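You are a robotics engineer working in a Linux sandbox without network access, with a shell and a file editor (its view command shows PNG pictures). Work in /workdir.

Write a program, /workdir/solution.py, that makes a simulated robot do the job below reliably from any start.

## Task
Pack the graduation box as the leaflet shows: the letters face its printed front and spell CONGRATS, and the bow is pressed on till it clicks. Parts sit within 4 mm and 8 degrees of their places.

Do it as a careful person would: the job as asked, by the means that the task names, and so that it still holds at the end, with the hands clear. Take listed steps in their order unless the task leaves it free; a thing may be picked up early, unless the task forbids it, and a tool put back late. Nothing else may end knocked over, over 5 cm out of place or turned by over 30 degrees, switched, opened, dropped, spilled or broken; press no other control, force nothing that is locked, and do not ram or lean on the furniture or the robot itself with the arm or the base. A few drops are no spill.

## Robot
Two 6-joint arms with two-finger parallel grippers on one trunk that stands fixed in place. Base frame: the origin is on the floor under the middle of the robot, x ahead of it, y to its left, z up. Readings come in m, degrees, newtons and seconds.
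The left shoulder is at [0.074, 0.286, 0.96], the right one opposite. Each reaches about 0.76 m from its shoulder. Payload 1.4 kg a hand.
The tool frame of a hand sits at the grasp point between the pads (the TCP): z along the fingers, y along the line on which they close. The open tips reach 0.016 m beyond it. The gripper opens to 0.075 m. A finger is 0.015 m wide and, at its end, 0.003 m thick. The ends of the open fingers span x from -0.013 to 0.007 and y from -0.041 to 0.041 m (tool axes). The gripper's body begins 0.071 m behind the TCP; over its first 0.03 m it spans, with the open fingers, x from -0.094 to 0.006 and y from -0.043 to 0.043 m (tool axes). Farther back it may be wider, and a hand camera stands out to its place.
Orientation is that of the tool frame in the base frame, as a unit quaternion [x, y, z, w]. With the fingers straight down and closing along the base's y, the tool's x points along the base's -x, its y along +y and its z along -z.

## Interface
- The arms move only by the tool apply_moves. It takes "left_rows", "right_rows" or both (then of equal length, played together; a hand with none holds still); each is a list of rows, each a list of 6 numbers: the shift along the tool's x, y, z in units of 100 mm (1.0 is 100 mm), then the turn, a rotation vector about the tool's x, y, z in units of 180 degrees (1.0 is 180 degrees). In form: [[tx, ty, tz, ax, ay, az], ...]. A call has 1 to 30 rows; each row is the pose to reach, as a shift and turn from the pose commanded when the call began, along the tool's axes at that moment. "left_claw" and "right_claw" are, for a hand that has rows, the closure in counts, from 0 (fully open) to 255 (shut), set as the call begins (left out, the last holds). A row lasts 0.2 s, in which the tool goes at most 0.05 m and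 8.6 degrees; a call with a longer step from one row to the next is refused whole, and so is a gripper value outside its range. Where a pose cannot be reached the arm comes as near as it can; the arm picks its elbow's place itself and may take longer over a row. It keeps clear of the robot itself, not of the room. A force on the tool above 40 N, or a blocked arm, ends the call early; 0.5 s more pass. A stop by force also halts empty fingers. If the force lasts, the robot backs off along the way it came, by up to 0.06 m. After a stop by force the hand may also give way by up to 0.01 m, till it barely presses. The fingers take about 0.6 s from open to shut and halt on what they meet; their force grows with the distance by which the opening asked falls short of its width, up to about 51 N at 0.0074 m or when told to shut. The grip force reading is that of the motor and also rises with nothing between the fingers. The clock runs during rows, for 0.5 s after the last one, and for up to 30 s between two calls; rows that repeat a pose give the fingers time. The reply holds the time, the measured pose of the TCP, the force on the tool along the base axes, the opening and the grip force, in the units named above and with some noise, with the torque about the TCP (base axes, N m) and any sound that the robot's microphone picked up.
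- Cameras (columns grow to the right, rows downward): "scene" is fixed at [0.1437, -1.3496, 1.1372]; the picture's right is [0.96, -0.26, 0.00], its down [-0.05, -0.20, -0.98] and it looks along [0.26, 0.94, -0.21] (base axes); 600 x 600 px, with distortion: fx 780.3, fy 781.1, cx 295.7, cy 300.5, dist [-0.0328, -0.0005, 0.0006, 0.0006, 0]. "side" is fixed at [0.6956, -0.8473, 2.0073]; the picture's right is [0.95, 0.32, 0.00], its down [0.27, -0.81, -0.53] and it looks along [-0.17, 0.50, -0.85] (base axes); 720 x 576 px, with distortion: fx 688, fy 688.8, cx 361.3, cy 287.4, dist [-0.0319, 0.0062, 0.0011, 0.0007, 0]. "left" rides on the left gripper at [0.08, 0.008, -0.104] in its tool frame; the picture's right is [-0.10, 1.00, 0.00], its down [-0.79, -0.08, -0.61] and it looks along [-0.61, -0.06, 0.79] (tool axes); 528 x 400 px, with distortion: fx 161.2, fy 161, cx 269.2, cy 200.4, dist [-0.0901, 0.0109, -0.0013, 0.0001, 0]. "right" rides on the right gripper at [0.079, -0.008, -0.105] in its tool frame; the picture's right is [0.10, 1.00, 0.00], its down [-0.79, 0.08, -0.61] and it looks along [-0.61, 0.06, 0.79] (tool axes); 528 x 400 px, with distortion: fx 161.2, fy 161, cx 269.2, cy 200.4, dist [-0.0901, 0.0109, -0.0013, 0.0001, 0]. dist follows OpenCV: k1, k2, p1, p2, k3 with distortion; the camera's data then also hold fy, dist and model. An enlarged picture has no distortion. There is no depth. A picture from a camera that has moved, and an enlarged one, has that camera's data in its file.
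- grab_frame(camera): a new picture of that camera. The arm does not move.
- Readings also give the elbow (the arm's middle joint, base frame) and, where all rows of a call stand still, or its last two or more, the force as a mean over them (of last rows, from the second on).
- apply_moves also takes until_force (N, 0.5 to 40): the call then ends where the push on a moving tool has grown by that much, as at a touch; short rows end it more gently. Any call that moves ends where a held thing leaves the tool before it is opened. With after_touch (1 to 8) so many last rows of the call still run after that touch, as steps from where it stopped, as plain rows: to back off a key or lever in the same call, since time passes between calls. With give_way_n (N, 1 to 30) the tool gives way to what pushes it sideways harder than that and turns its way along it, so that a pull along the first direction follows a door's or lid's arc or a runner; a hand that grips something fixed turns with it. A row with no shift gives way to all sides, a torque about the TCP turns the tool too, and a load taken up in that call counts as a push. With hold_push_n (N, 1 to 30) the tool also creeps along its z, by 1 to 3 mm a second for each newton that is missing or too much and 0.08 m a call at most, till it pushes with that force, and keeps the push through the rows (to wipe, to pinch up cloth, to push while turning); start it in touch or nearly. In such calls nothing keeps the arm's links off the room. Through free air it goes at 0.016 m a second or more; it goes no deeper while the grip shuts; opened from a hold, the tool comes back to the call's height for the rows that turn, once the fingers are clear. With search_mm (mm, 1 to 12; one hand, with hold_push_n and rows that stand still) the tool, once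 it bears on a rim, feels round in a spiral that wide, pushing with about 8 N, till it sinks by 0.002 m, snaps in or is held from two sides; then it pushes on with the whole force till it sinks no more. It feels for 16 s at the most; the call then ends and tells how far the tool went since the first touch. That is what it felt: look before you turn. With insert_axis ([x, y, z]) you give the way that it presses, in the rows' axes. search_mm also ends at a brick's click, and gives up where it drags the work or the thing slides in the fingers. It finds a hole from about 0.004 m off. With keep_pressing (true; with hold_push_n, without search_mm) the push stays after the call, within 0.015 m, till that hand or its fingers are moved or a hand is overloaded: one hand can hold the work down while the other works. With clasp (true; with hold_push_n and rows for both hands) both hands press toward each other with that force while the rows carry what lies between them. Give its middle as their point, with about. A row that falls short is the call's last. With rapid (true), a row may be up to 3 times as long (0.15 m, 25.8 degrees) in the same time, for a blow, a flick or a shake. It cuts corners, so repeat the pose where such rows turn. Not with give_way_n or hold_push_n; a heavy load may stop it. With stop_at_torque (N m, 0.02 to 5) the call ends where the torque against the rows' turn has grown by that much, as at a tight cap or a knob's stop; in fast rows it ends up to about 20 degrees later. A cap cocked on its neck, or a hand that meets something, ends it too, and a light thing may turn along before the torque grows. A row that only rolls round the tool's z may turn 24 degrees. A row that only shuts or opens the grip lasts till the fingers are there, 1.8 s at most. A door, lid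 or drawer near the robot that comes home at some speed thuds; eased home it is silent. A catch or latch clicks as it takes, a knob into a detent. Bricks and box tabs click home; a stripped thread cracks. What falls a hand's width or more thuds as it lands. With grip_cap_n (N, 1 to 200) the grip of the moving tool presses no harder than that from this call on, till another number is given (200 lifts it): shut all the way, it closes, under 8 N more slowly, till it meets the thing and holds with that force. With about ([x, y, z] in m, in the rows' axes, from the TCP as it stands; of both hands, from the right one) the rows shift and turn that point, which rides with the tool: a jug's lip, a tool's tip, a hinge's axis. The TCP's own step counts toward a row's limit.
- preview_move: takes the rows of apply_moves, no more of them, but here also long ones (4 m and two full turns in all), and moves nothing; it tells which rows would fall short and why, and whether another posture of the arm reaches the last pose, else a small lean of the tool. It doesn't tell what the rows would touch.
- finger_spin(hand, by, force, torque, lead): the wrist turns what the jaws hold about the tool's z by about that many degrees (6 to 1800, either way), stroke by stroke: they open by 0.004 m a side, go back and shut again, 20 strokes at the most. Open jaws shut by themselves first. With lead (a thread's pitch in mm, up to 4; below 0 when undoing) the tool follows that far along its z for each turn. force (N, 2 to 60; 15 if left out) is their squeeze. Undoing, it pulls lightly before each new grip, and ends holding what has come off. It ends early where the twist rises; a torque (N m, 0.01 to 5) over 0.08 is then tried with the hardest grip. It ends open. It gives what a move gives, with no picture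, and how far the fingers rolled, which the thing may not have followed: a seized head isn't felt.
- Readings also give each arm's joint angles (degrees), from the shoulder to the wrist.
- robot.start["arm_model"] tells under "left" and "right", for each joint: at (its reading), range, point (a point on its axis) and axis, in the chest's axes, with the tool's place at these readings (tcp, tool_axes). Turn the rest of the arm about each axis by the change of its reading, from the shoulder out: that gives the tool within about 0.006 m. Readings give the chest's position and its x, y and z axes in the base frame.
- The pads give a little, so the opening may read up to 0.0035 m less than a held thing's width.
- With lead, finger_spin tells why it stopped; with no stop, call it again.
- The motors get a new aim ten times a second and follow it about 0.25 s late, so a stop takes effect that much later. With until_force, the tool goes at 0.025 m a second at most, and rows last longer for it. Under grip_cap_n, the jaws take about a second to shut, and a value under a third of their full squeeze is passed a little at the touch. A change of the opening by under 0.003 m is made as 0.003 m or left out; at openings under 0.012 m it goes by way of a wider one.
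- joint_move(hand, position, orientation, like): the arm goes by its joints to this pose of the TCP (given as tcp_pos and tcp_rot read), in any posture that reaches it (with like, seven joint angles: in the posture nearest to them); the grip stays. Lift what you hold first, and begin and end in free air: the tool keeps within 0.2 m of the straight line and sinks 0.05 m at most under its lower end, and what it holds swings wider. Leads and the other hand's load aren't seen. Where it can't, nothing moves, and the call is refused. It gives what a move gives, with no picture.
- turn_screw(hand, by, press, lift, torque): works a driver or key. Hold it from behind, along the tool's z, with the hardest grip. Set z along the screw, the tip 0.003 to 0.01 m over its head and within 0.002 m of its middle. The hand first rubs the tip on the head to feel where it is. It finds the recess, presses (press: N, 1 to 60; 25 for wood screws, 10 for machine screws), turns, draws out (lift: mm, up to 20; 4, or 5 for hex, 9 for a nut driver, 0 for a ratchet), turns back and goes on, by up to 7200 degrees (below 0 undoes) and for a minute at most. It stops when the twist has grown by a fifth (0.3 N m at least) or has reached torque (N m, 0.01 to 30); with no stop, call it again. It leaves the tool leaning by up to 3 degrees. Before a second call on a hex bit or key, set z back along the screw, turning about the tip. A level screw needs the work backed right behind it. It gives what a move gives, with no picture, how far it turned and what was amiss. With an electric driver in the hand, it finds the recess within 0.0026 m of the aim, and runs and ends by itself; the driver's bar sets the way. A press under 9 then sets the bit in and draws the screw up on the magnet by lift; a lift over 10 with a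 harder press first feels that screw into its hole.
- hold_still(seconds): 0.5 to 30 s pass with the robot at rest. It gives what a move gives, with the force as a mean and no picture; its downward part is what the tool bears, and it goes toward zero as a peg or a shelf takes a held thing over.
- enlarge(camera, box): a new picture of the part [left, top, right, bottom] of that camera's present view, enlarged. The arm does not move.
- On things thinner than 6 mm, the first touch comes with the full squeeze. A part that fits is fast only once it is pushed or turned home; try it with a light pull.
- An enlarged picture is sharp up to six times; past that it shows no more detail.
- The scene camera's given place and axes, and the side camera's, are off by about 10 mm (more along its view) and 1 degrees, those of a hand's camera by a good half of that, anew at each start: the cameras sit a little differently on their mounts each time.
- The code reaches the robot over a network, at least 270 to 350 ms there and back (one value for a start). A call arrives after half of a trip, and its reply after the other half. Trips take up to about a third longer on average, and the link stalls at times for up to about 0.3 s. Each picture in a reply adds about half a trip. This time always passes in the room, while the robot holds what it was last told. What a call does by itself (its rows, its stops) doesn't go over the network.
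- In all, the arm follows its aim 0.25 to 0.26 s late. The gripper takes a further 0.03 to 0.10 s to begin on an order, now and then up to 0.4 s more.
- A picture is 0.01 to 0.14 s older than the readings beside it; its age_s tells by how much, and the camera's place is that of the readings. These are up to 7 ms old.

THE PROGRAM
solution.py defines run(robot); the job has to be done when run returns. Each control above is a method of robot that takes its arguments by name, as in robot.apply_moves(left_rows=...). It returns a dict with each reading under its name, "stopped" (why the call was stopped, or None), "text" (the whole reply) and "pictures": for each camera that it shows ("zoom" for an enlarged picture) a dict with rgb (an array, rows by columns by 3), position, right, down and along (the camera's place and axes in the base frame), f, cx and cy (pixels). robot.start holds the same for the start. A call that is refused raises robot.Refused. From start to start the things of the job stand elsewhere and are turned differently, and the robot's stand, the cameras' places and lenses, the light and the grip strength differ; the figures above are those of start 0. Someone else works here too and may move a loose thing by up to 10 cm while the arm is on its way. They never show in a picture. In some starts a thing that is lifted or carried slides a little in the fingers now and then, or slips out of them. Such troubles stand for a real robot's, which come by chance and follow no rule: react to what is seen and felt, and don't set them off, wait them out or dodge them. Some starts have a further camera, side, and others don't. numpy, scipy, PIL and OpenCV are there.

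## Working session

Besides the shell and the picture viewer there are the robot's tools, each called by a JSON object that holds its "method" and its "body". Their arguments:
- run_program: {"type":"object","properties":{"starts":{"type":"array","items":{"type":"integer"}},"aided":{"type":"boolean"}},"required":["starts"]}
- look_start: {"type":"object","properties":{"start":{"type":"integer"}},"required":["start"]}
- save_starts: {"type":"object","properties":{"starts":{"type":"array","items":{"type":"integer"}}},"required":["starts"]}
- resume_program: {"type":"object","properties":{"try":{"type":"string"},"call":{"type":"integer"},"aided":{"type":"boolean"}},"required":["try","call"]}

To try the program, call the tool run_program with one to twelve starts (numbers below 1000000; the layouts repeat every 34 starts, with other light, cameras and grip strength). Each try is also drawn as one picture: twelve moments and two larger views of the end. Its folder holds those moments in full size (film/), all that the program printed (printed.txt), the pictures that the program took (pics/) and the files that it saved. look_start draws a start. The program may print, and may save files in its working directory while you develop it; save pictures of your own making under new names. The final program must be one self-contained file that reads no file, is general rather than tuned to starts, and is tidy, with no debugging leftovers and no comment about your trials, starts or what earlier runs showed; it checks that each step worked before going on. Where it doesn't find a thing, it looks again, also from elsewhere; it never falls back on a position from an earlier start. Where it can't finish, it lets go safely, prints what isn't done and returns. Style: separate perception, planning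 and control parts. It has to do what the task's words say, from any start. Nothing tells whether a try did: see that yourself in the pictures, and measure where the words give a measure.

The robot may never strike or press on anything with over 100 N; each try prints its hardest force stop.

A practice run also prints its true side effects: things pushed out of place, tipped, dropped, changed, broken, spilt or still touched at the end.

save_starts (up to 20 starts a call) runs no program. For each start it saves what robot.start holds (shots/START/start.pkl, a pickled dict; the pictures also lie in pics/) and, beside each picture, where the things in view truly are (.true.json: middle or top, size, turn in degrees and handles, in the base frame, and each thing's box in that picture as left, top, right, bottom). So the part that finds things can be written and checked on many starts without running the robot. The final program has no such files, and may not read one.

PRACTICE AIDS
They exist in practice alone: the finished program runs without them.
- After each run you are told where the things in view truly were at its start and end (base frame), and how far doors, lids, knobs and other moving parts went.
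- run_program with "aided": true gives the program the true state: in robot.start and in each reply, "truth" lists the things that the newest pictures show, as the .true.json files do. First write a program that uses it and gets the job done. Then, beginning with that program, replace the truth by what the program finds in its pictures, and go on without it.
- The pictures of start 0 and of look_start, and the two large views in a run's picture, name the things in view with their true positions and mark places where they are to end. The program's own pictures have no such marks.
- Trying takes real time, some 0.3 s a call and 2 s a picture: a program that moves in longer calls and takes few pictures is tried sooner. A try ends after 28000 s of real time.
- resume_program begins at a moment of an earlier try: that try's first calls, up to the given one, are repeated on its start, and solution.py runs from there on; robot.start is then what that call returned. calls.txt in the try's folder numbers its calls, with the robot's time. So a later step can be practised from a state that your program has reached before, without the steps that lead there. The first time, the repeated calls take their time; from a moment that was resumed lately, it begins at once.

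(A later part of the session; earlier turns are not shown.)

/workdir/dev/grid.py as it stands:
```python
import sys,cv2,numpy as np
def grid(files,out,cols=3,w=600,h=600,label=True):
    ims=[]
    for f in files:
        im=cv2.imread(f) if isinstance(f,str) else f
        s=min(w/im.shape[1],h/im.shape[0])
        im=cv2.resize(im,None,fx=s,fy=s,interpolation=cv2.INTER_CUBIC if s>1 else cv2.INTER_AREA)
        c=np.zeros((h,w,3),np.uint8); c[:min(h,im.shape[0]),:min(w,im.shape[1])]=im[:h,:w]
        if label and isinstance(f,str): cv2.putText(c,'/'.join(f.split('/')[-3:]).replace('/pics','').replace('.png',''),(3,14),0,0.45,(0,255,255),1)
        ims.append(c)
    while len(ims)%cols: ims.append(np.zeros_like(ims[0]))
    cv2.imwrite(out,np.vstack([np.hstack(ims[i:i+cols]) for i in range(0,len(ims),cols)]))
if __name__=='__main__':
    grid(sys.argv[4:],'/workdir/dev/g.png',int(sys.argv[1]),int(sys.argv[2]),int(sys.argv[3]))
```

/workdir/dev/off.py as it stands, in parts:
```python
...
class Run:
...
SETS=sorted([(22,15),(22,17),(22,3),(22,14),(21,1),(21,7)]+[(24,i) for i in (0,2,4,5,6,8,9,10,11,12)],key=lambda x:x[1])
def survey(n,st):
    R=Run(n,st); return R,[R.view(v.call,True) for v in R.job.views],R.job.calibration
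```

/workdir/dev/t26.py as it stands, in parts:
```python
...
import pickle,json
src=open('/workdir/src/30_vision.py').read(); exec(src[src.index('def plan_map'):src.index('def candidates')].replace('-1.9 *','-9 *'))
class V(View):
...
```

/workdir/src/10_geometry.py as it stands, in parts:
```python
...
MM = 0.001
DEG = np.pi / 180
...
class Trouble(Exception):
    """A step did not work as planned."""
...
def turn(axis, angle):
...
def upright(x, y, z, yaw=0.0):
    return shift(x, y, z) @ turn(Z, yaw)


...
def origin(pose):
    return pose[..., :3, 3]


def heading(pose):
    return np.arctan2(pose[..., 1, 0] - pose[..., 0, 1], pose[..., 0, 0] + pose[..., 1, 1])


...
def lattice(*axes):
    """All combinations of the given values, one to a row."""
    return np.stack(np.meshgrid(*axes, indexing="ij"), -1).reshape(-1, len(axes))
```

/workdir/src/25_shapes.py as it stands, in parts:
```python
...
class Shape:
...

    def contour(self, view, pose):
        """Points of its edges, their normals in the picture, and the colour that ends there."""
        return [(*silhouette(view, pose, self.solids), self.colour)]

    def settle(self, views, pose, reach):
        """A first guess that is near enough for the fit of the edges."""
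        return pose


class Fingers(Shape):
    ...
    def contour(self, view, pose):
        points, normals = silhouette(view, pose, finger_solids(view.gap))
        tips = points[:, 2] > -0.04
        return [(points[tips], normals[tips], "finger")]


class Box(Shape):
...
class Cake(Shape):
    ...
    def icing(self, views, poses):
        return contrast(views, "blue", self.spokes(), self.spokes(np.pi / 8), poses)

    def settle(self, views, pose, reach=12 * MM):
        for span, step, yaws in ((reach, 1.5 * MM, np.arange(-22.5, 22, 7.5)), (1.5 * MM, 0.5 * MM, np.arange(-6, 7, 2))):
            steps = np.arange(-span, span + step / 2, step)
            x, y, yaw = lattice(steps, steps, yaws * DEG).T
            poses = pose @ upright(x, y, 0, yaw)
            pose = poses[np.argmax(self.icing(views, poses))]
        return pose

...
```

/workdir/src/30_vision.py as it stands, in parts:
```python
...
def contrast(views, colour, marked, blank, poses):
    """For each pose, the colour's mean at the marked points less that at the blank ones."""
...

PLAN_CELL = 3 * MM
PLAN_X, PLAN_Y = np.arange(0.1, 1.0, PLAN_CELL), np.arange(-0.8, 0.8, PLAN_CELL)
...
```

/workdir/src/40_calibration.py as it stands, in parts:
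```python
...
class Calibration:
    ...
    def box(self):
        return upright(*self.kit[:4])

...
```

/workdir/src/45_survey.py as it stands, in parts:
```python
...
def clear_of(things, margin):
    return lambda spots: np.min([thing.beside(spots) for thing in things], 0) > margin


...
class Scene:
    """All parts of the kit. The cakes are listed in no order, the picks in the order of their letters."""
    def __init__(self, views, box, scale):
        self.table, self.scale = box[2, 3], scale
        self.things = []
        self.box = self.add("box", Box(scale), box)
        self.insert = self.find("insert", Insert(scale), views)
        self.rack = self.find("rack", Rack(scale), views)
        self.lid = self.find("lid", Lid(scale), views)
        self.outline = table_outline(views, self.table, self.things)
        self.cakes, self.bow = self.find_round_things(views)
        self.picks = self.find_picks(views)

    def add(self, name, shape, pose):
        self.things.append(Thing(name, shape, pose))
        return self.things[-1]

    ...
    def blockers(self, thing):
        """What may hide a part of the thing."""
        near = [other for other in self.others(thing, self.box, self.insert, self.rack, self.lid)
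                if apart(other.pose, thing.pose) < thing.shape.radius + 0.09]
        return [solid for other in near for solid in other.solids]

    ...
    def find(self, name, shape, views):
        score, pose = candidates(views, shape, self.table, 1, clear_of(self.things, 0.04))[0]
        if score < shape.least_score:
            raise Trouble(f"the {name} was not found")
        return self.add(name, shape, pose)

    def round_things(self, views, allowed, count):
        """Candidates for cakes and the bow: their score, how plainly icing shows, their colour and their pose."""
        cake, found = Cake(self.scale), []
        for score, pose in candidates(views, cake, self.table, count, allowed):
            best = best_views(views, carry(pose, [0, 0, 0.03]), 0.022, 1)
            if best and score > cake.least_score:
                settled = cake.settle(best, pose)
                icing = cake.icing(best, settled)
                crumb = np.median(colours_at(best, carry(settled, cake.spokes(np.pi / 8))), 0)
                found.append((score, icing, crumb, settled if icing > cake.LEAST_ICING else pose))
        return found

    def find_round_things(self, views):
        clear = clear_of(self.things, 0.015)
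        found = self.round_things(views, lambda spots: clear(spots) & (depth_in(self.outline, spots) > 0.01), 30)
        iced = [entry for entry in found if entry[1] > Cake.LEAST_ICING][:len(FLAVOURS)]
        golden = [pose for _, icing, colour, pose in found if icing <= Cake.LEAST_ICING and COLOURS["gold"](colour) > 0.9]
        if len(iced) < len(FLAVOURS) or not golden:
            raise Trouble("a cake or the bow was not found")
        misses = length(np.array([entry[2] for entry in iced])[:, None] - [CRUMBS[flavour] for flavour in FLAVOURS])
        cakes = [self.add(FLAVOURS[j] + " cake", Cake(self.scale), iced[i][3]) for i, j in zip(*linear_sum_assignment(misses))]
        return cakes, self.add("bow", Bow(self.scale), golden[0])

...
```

View /workdir/dev/g.png

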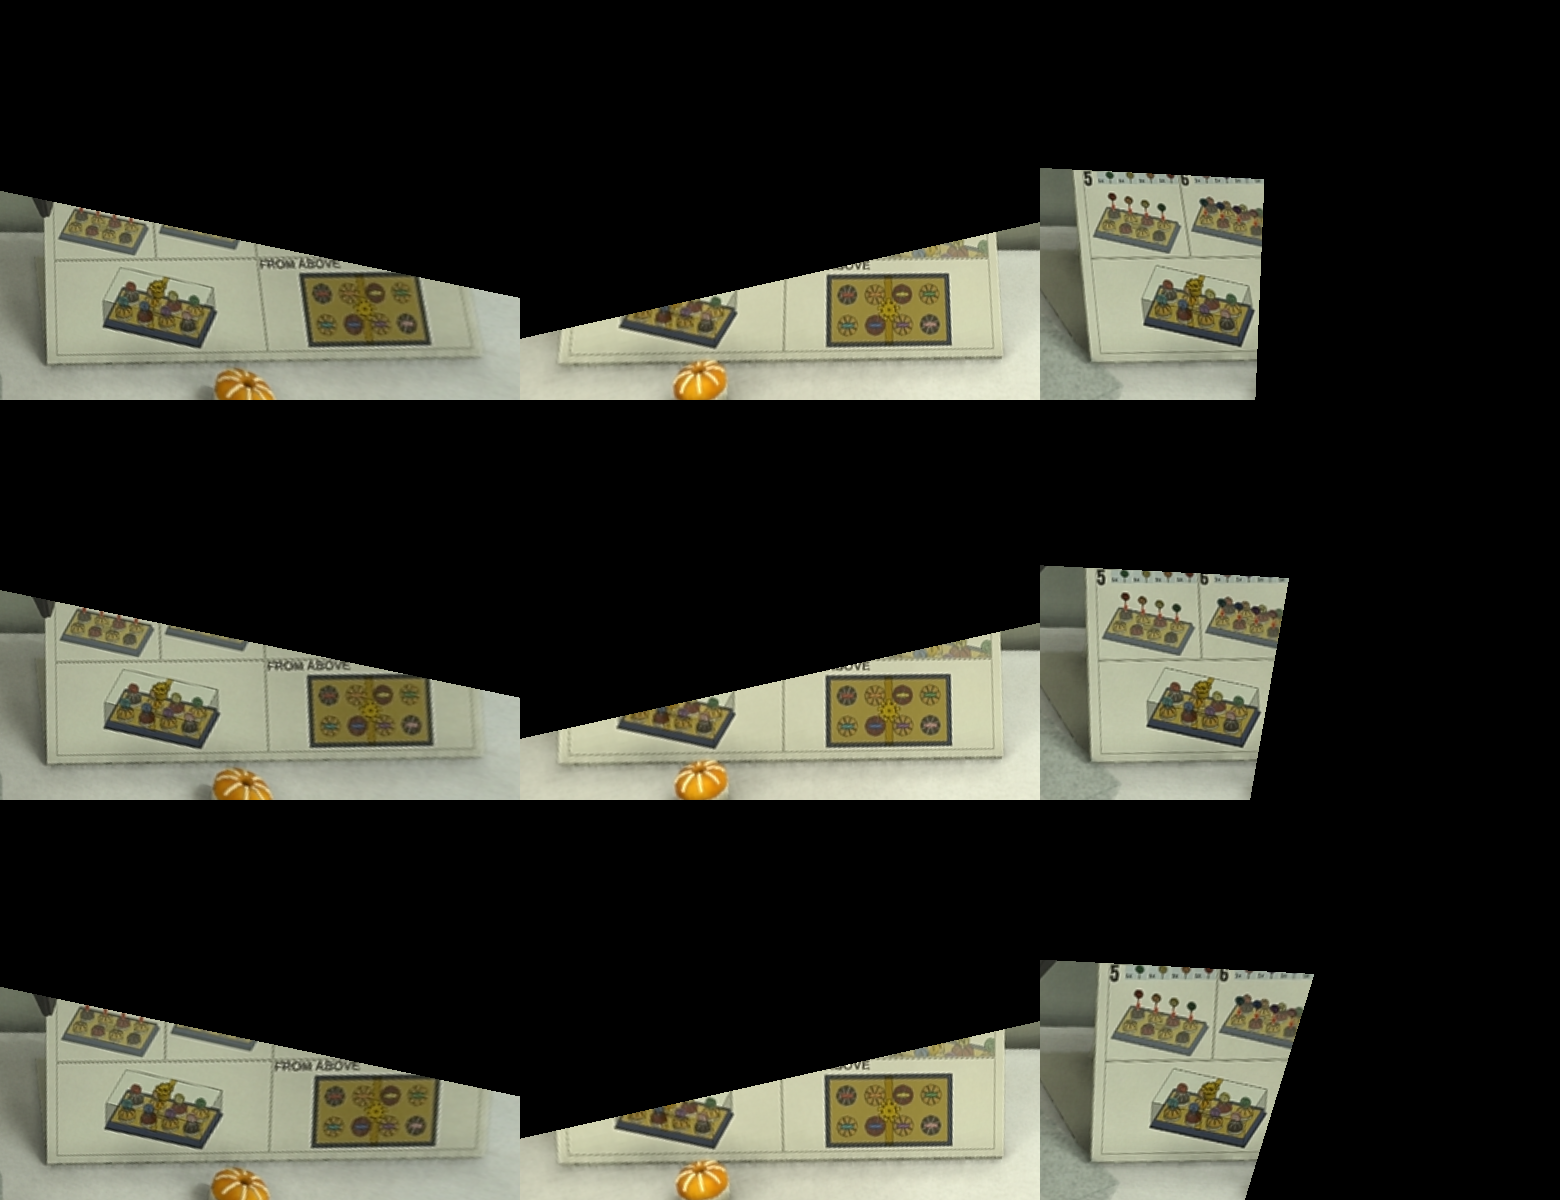

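View /workdir/dev/g2.png

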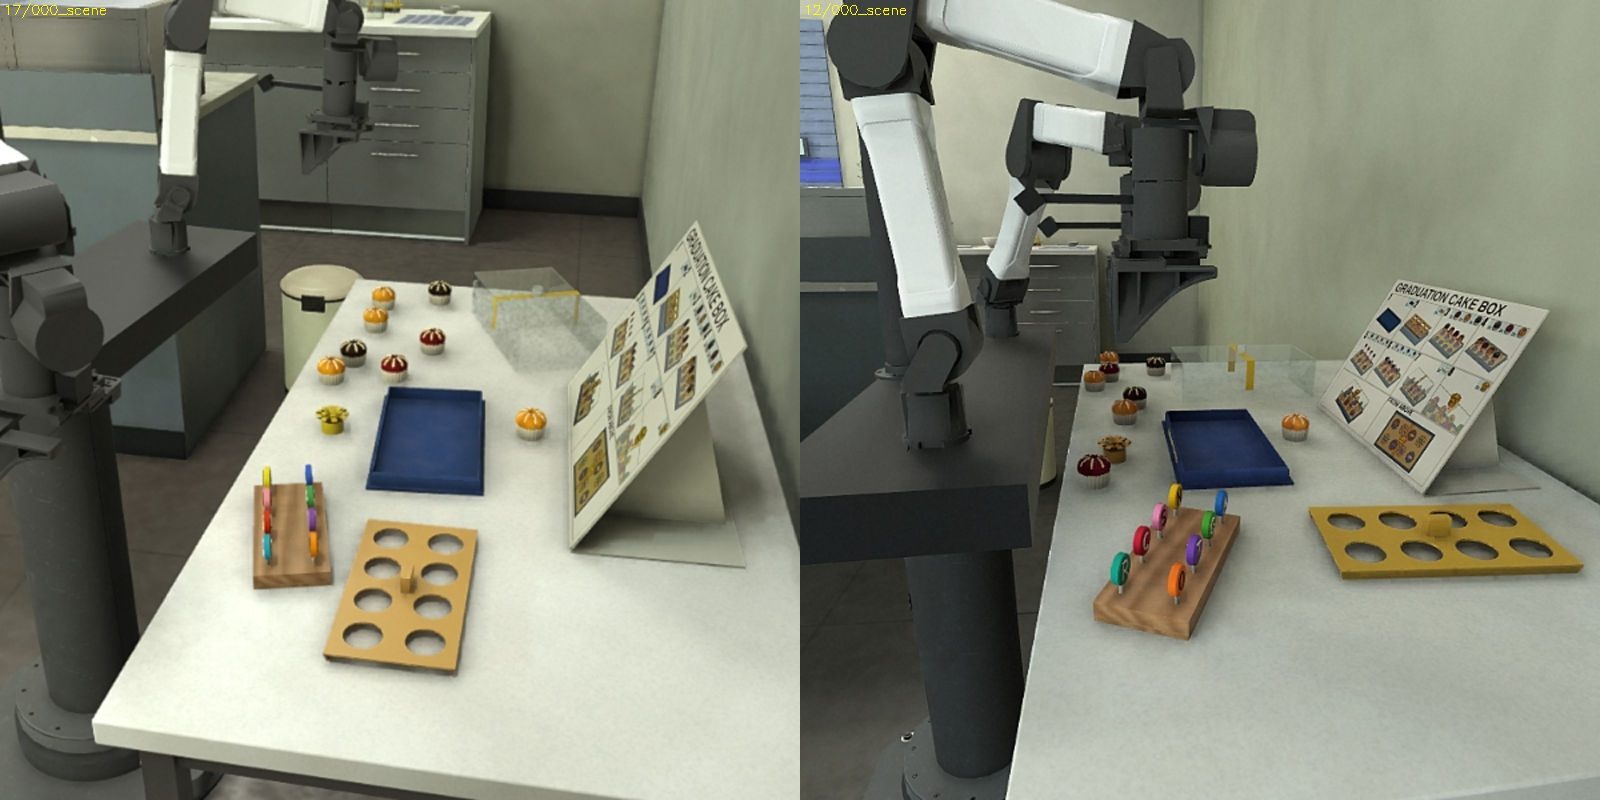

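```bash
cd /workdir && python3 - <<'E'
p='/workdir/src/25_shapes.py'; s=open(p).read()
a=s.index("    def settle(self, views, pose, reach=12"); b=s.index("    def contour(self, view, pose):\n        points = self.spokes")
s=s[:a]+'''    def settle(self, views, pose, reach=12 * MM):
        return climb(lambda poses: self.icing(views, poses), pose, reach, 1.5 * MM, 22.5 * DEG, 7.5 * DEG)

'''+s[b:]
s+='''

class Leaflet(Shape):
    """A card that leans back; it is known by the two pictures at its foot."""

    LEAN = 35 * DEG
    COLUMNS = [(0, 100 + 0.35 * low, 235, 100 - 0.35 * low, 0, high)
               for low, high in itertools.pairwise([0, 15, 35, 60, 90, 130, 180, 270])]

    def pictures(self, views, poses):
        printed = np.r_[lattice(np.linspace(56, 175, 6), [0], [21, 42, 64, 85]), lattice([-140, -105, -70], [0], [40, 60])]
        blank = np.r_[lattice([-200, -182, -25, 25, 38, 193], [0], [30, 55, 80]), lattice([-120, 60, 115, 170], [0], [-10, 4]),
                      lattice([115, 145, 175], [0], [99])]
        return contrast(views, "not table", printed * self.unit, blank * self.unit, poses @ turn(X, -self.LEAN))
'''
open(p,'w').write(s)
p='/workdir/src/30_vision.py'; s=open(p).read()
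s=s.replace('''PLAN_CELL = 3 * MM''','''def climb(score, pose, reach, step, yaw_reach, yaw_step):
    """The pose nearby with the best score, from a coarse grid and a finer one."""
    for spans in ((reach, step, yaw_reach, yaw_step), (step, step / 3, yaw_step, yaw_step / 3)):
        shifts, yaws = (np.arange(-span, span + by / 2, by) for span, by in (spans[:2], spans[2:]))
        x, y, yaw = lattice(shifts, shifts, yaws).T
        poses = pose @ upright(x, y, 0, yaw)
        pose = poses[np.argmax(score(poses))]
    return pose


PLAN_CELL = 3 * MM''')
open(p,'w').write(s)
p='/workdir/src/45_survey.py'; s=open(p).read()
s=s.replace('''        self.insert = self.find(''','''        self.leaflet = self.find_leaflet(views)
        self.insert = self.find(''')
s=s.replace('''    def round_things(''','''    def find_leaflet(self, views):
        shape, behind = Leaflet(self.scale), upright(*origin(self.box.pose) + [0.25, 0, 0], -np.pi / 2)
        pose = climb(lambda poses: shape.pictures(views, poses), behind, 0.18, 0.015, 24 * DEG, 6 * DEG)
        if shape.pictures(views, pose) < shape.least_score:
            raise Trouble("the leaflet was not found")
        return self.add("leaflet", shape, pose)

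    def round_things(''')
s=s.replace("self.rack, self.lid)\n                if apart","self.rack, self.lid, self.leaflet)\n                if apart")
s=s.replace("clear_of(self.things, 0.04))[0]","clear_of(self.things, 0.04))[0]")
s=s.replace("        clear = clear_of(self.things, 0.015)\n","        clear = clear_of(self.things, 0.012)\n")
open(p,'w').write(s)
E
cd dev; cat > t36.py <<'E'
from off import *
R=Run(25,12)
m=R.views[90].model
for n,name,kw,e in R.log:
    if 87<=n<=93:
        if name=='enlarge': q=R.views[n].joints
        else: q=np.delete(e['right_joint angles'],2)*DEG
        print(n,name,e.get('clock'),q/DEG)
print([ (x['call'],x['cmd']/DEG) for x in R.moves if 87<=x['call']<=93])
for n,st in SETS:
    R,views,c=survey(n,st); t=time.time(); S=Scene.__new__(Scene); S.table,S.scale,S.things=c.kit[2],c.scale,[]; S.box=S.add('box',Box(c.scale),c.box)
    Leaflet.least_score=0; L=S.find_leaflet(views); print(st,'%.2f'%L.shape.pictures(views,L.pose),origin(L.pose)[:2]-c.kit[:2],round(heading(L.pose)/DEG),'%.1fs'%(time.time()-t))
E
python3 t36.py
```

```text
87 apply_moves 194.3 [-10.4  60.8  50.7  47.8  90.4  -5.9]
88 enlarge None [-10.369  60.897  50.495  47.899  90.403  -5.931]
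89 apply_moves 197.7 [-10.7  63.   56.   40.   90.4  -5.3]
90 enlarge None [-10.746  63.211  55.636  40.152  90.364  -5.406]
91 apply_moves 201.8 [-10.8  63.4  56.1  39.5  90.4  -5.2]
92 apply_moves 204.6 [-10.9  60.9  52.3  46.4  90.1  -5.7]
93 enlarge None [-10.918  61.047  51.974  46.628  90.126  -5.727]
[(87, array([-10.057,  62.273,  50.034,  46.051,  89.4  ,  -6.772])), (89, array([-11.158,  65.026,  56.179,  39.133,  89.406,  -4.501])), (92, array([-11.251,  58.263,  50.945,  47.52 ,  89.36 ,  -6.441]))]
0 0.64 [0.206 0.085] -84 0.4s
1 0.70 [ 0.21  -0.134] -84 0.4s
2 0.83 [ 0.185 -0.019] -96 0.3s
3 0.66 [0.215 0.05 ] -86 0.3s
4 0.66 [ 0.22  -0.015] -98 0.3s
5 0.74 [0.18  0.104] -100 0.3s
6 0.72 [0.165 0.045] -94 0.3s
7 0.76 [ 0.145 -0.015] -92 0.3s
8 0.66 [0.164 0.115] -100 0.3s
9 0.76 [0.224 0.035] -88 0.3s
10 0.86 [0.165 0.065] -94 0.4s
11 0.71 [0.137 0.089] -78 0.3s
12 0.63 [ 0.196 -0.193] -108 0.4s
14 0.81 [ 0.14 -0.01] -94 0.3s
15 0.81 [0.19  0.105] -86 0.3s
17 0.92 [0.19  0.015] -82 0.3s
```

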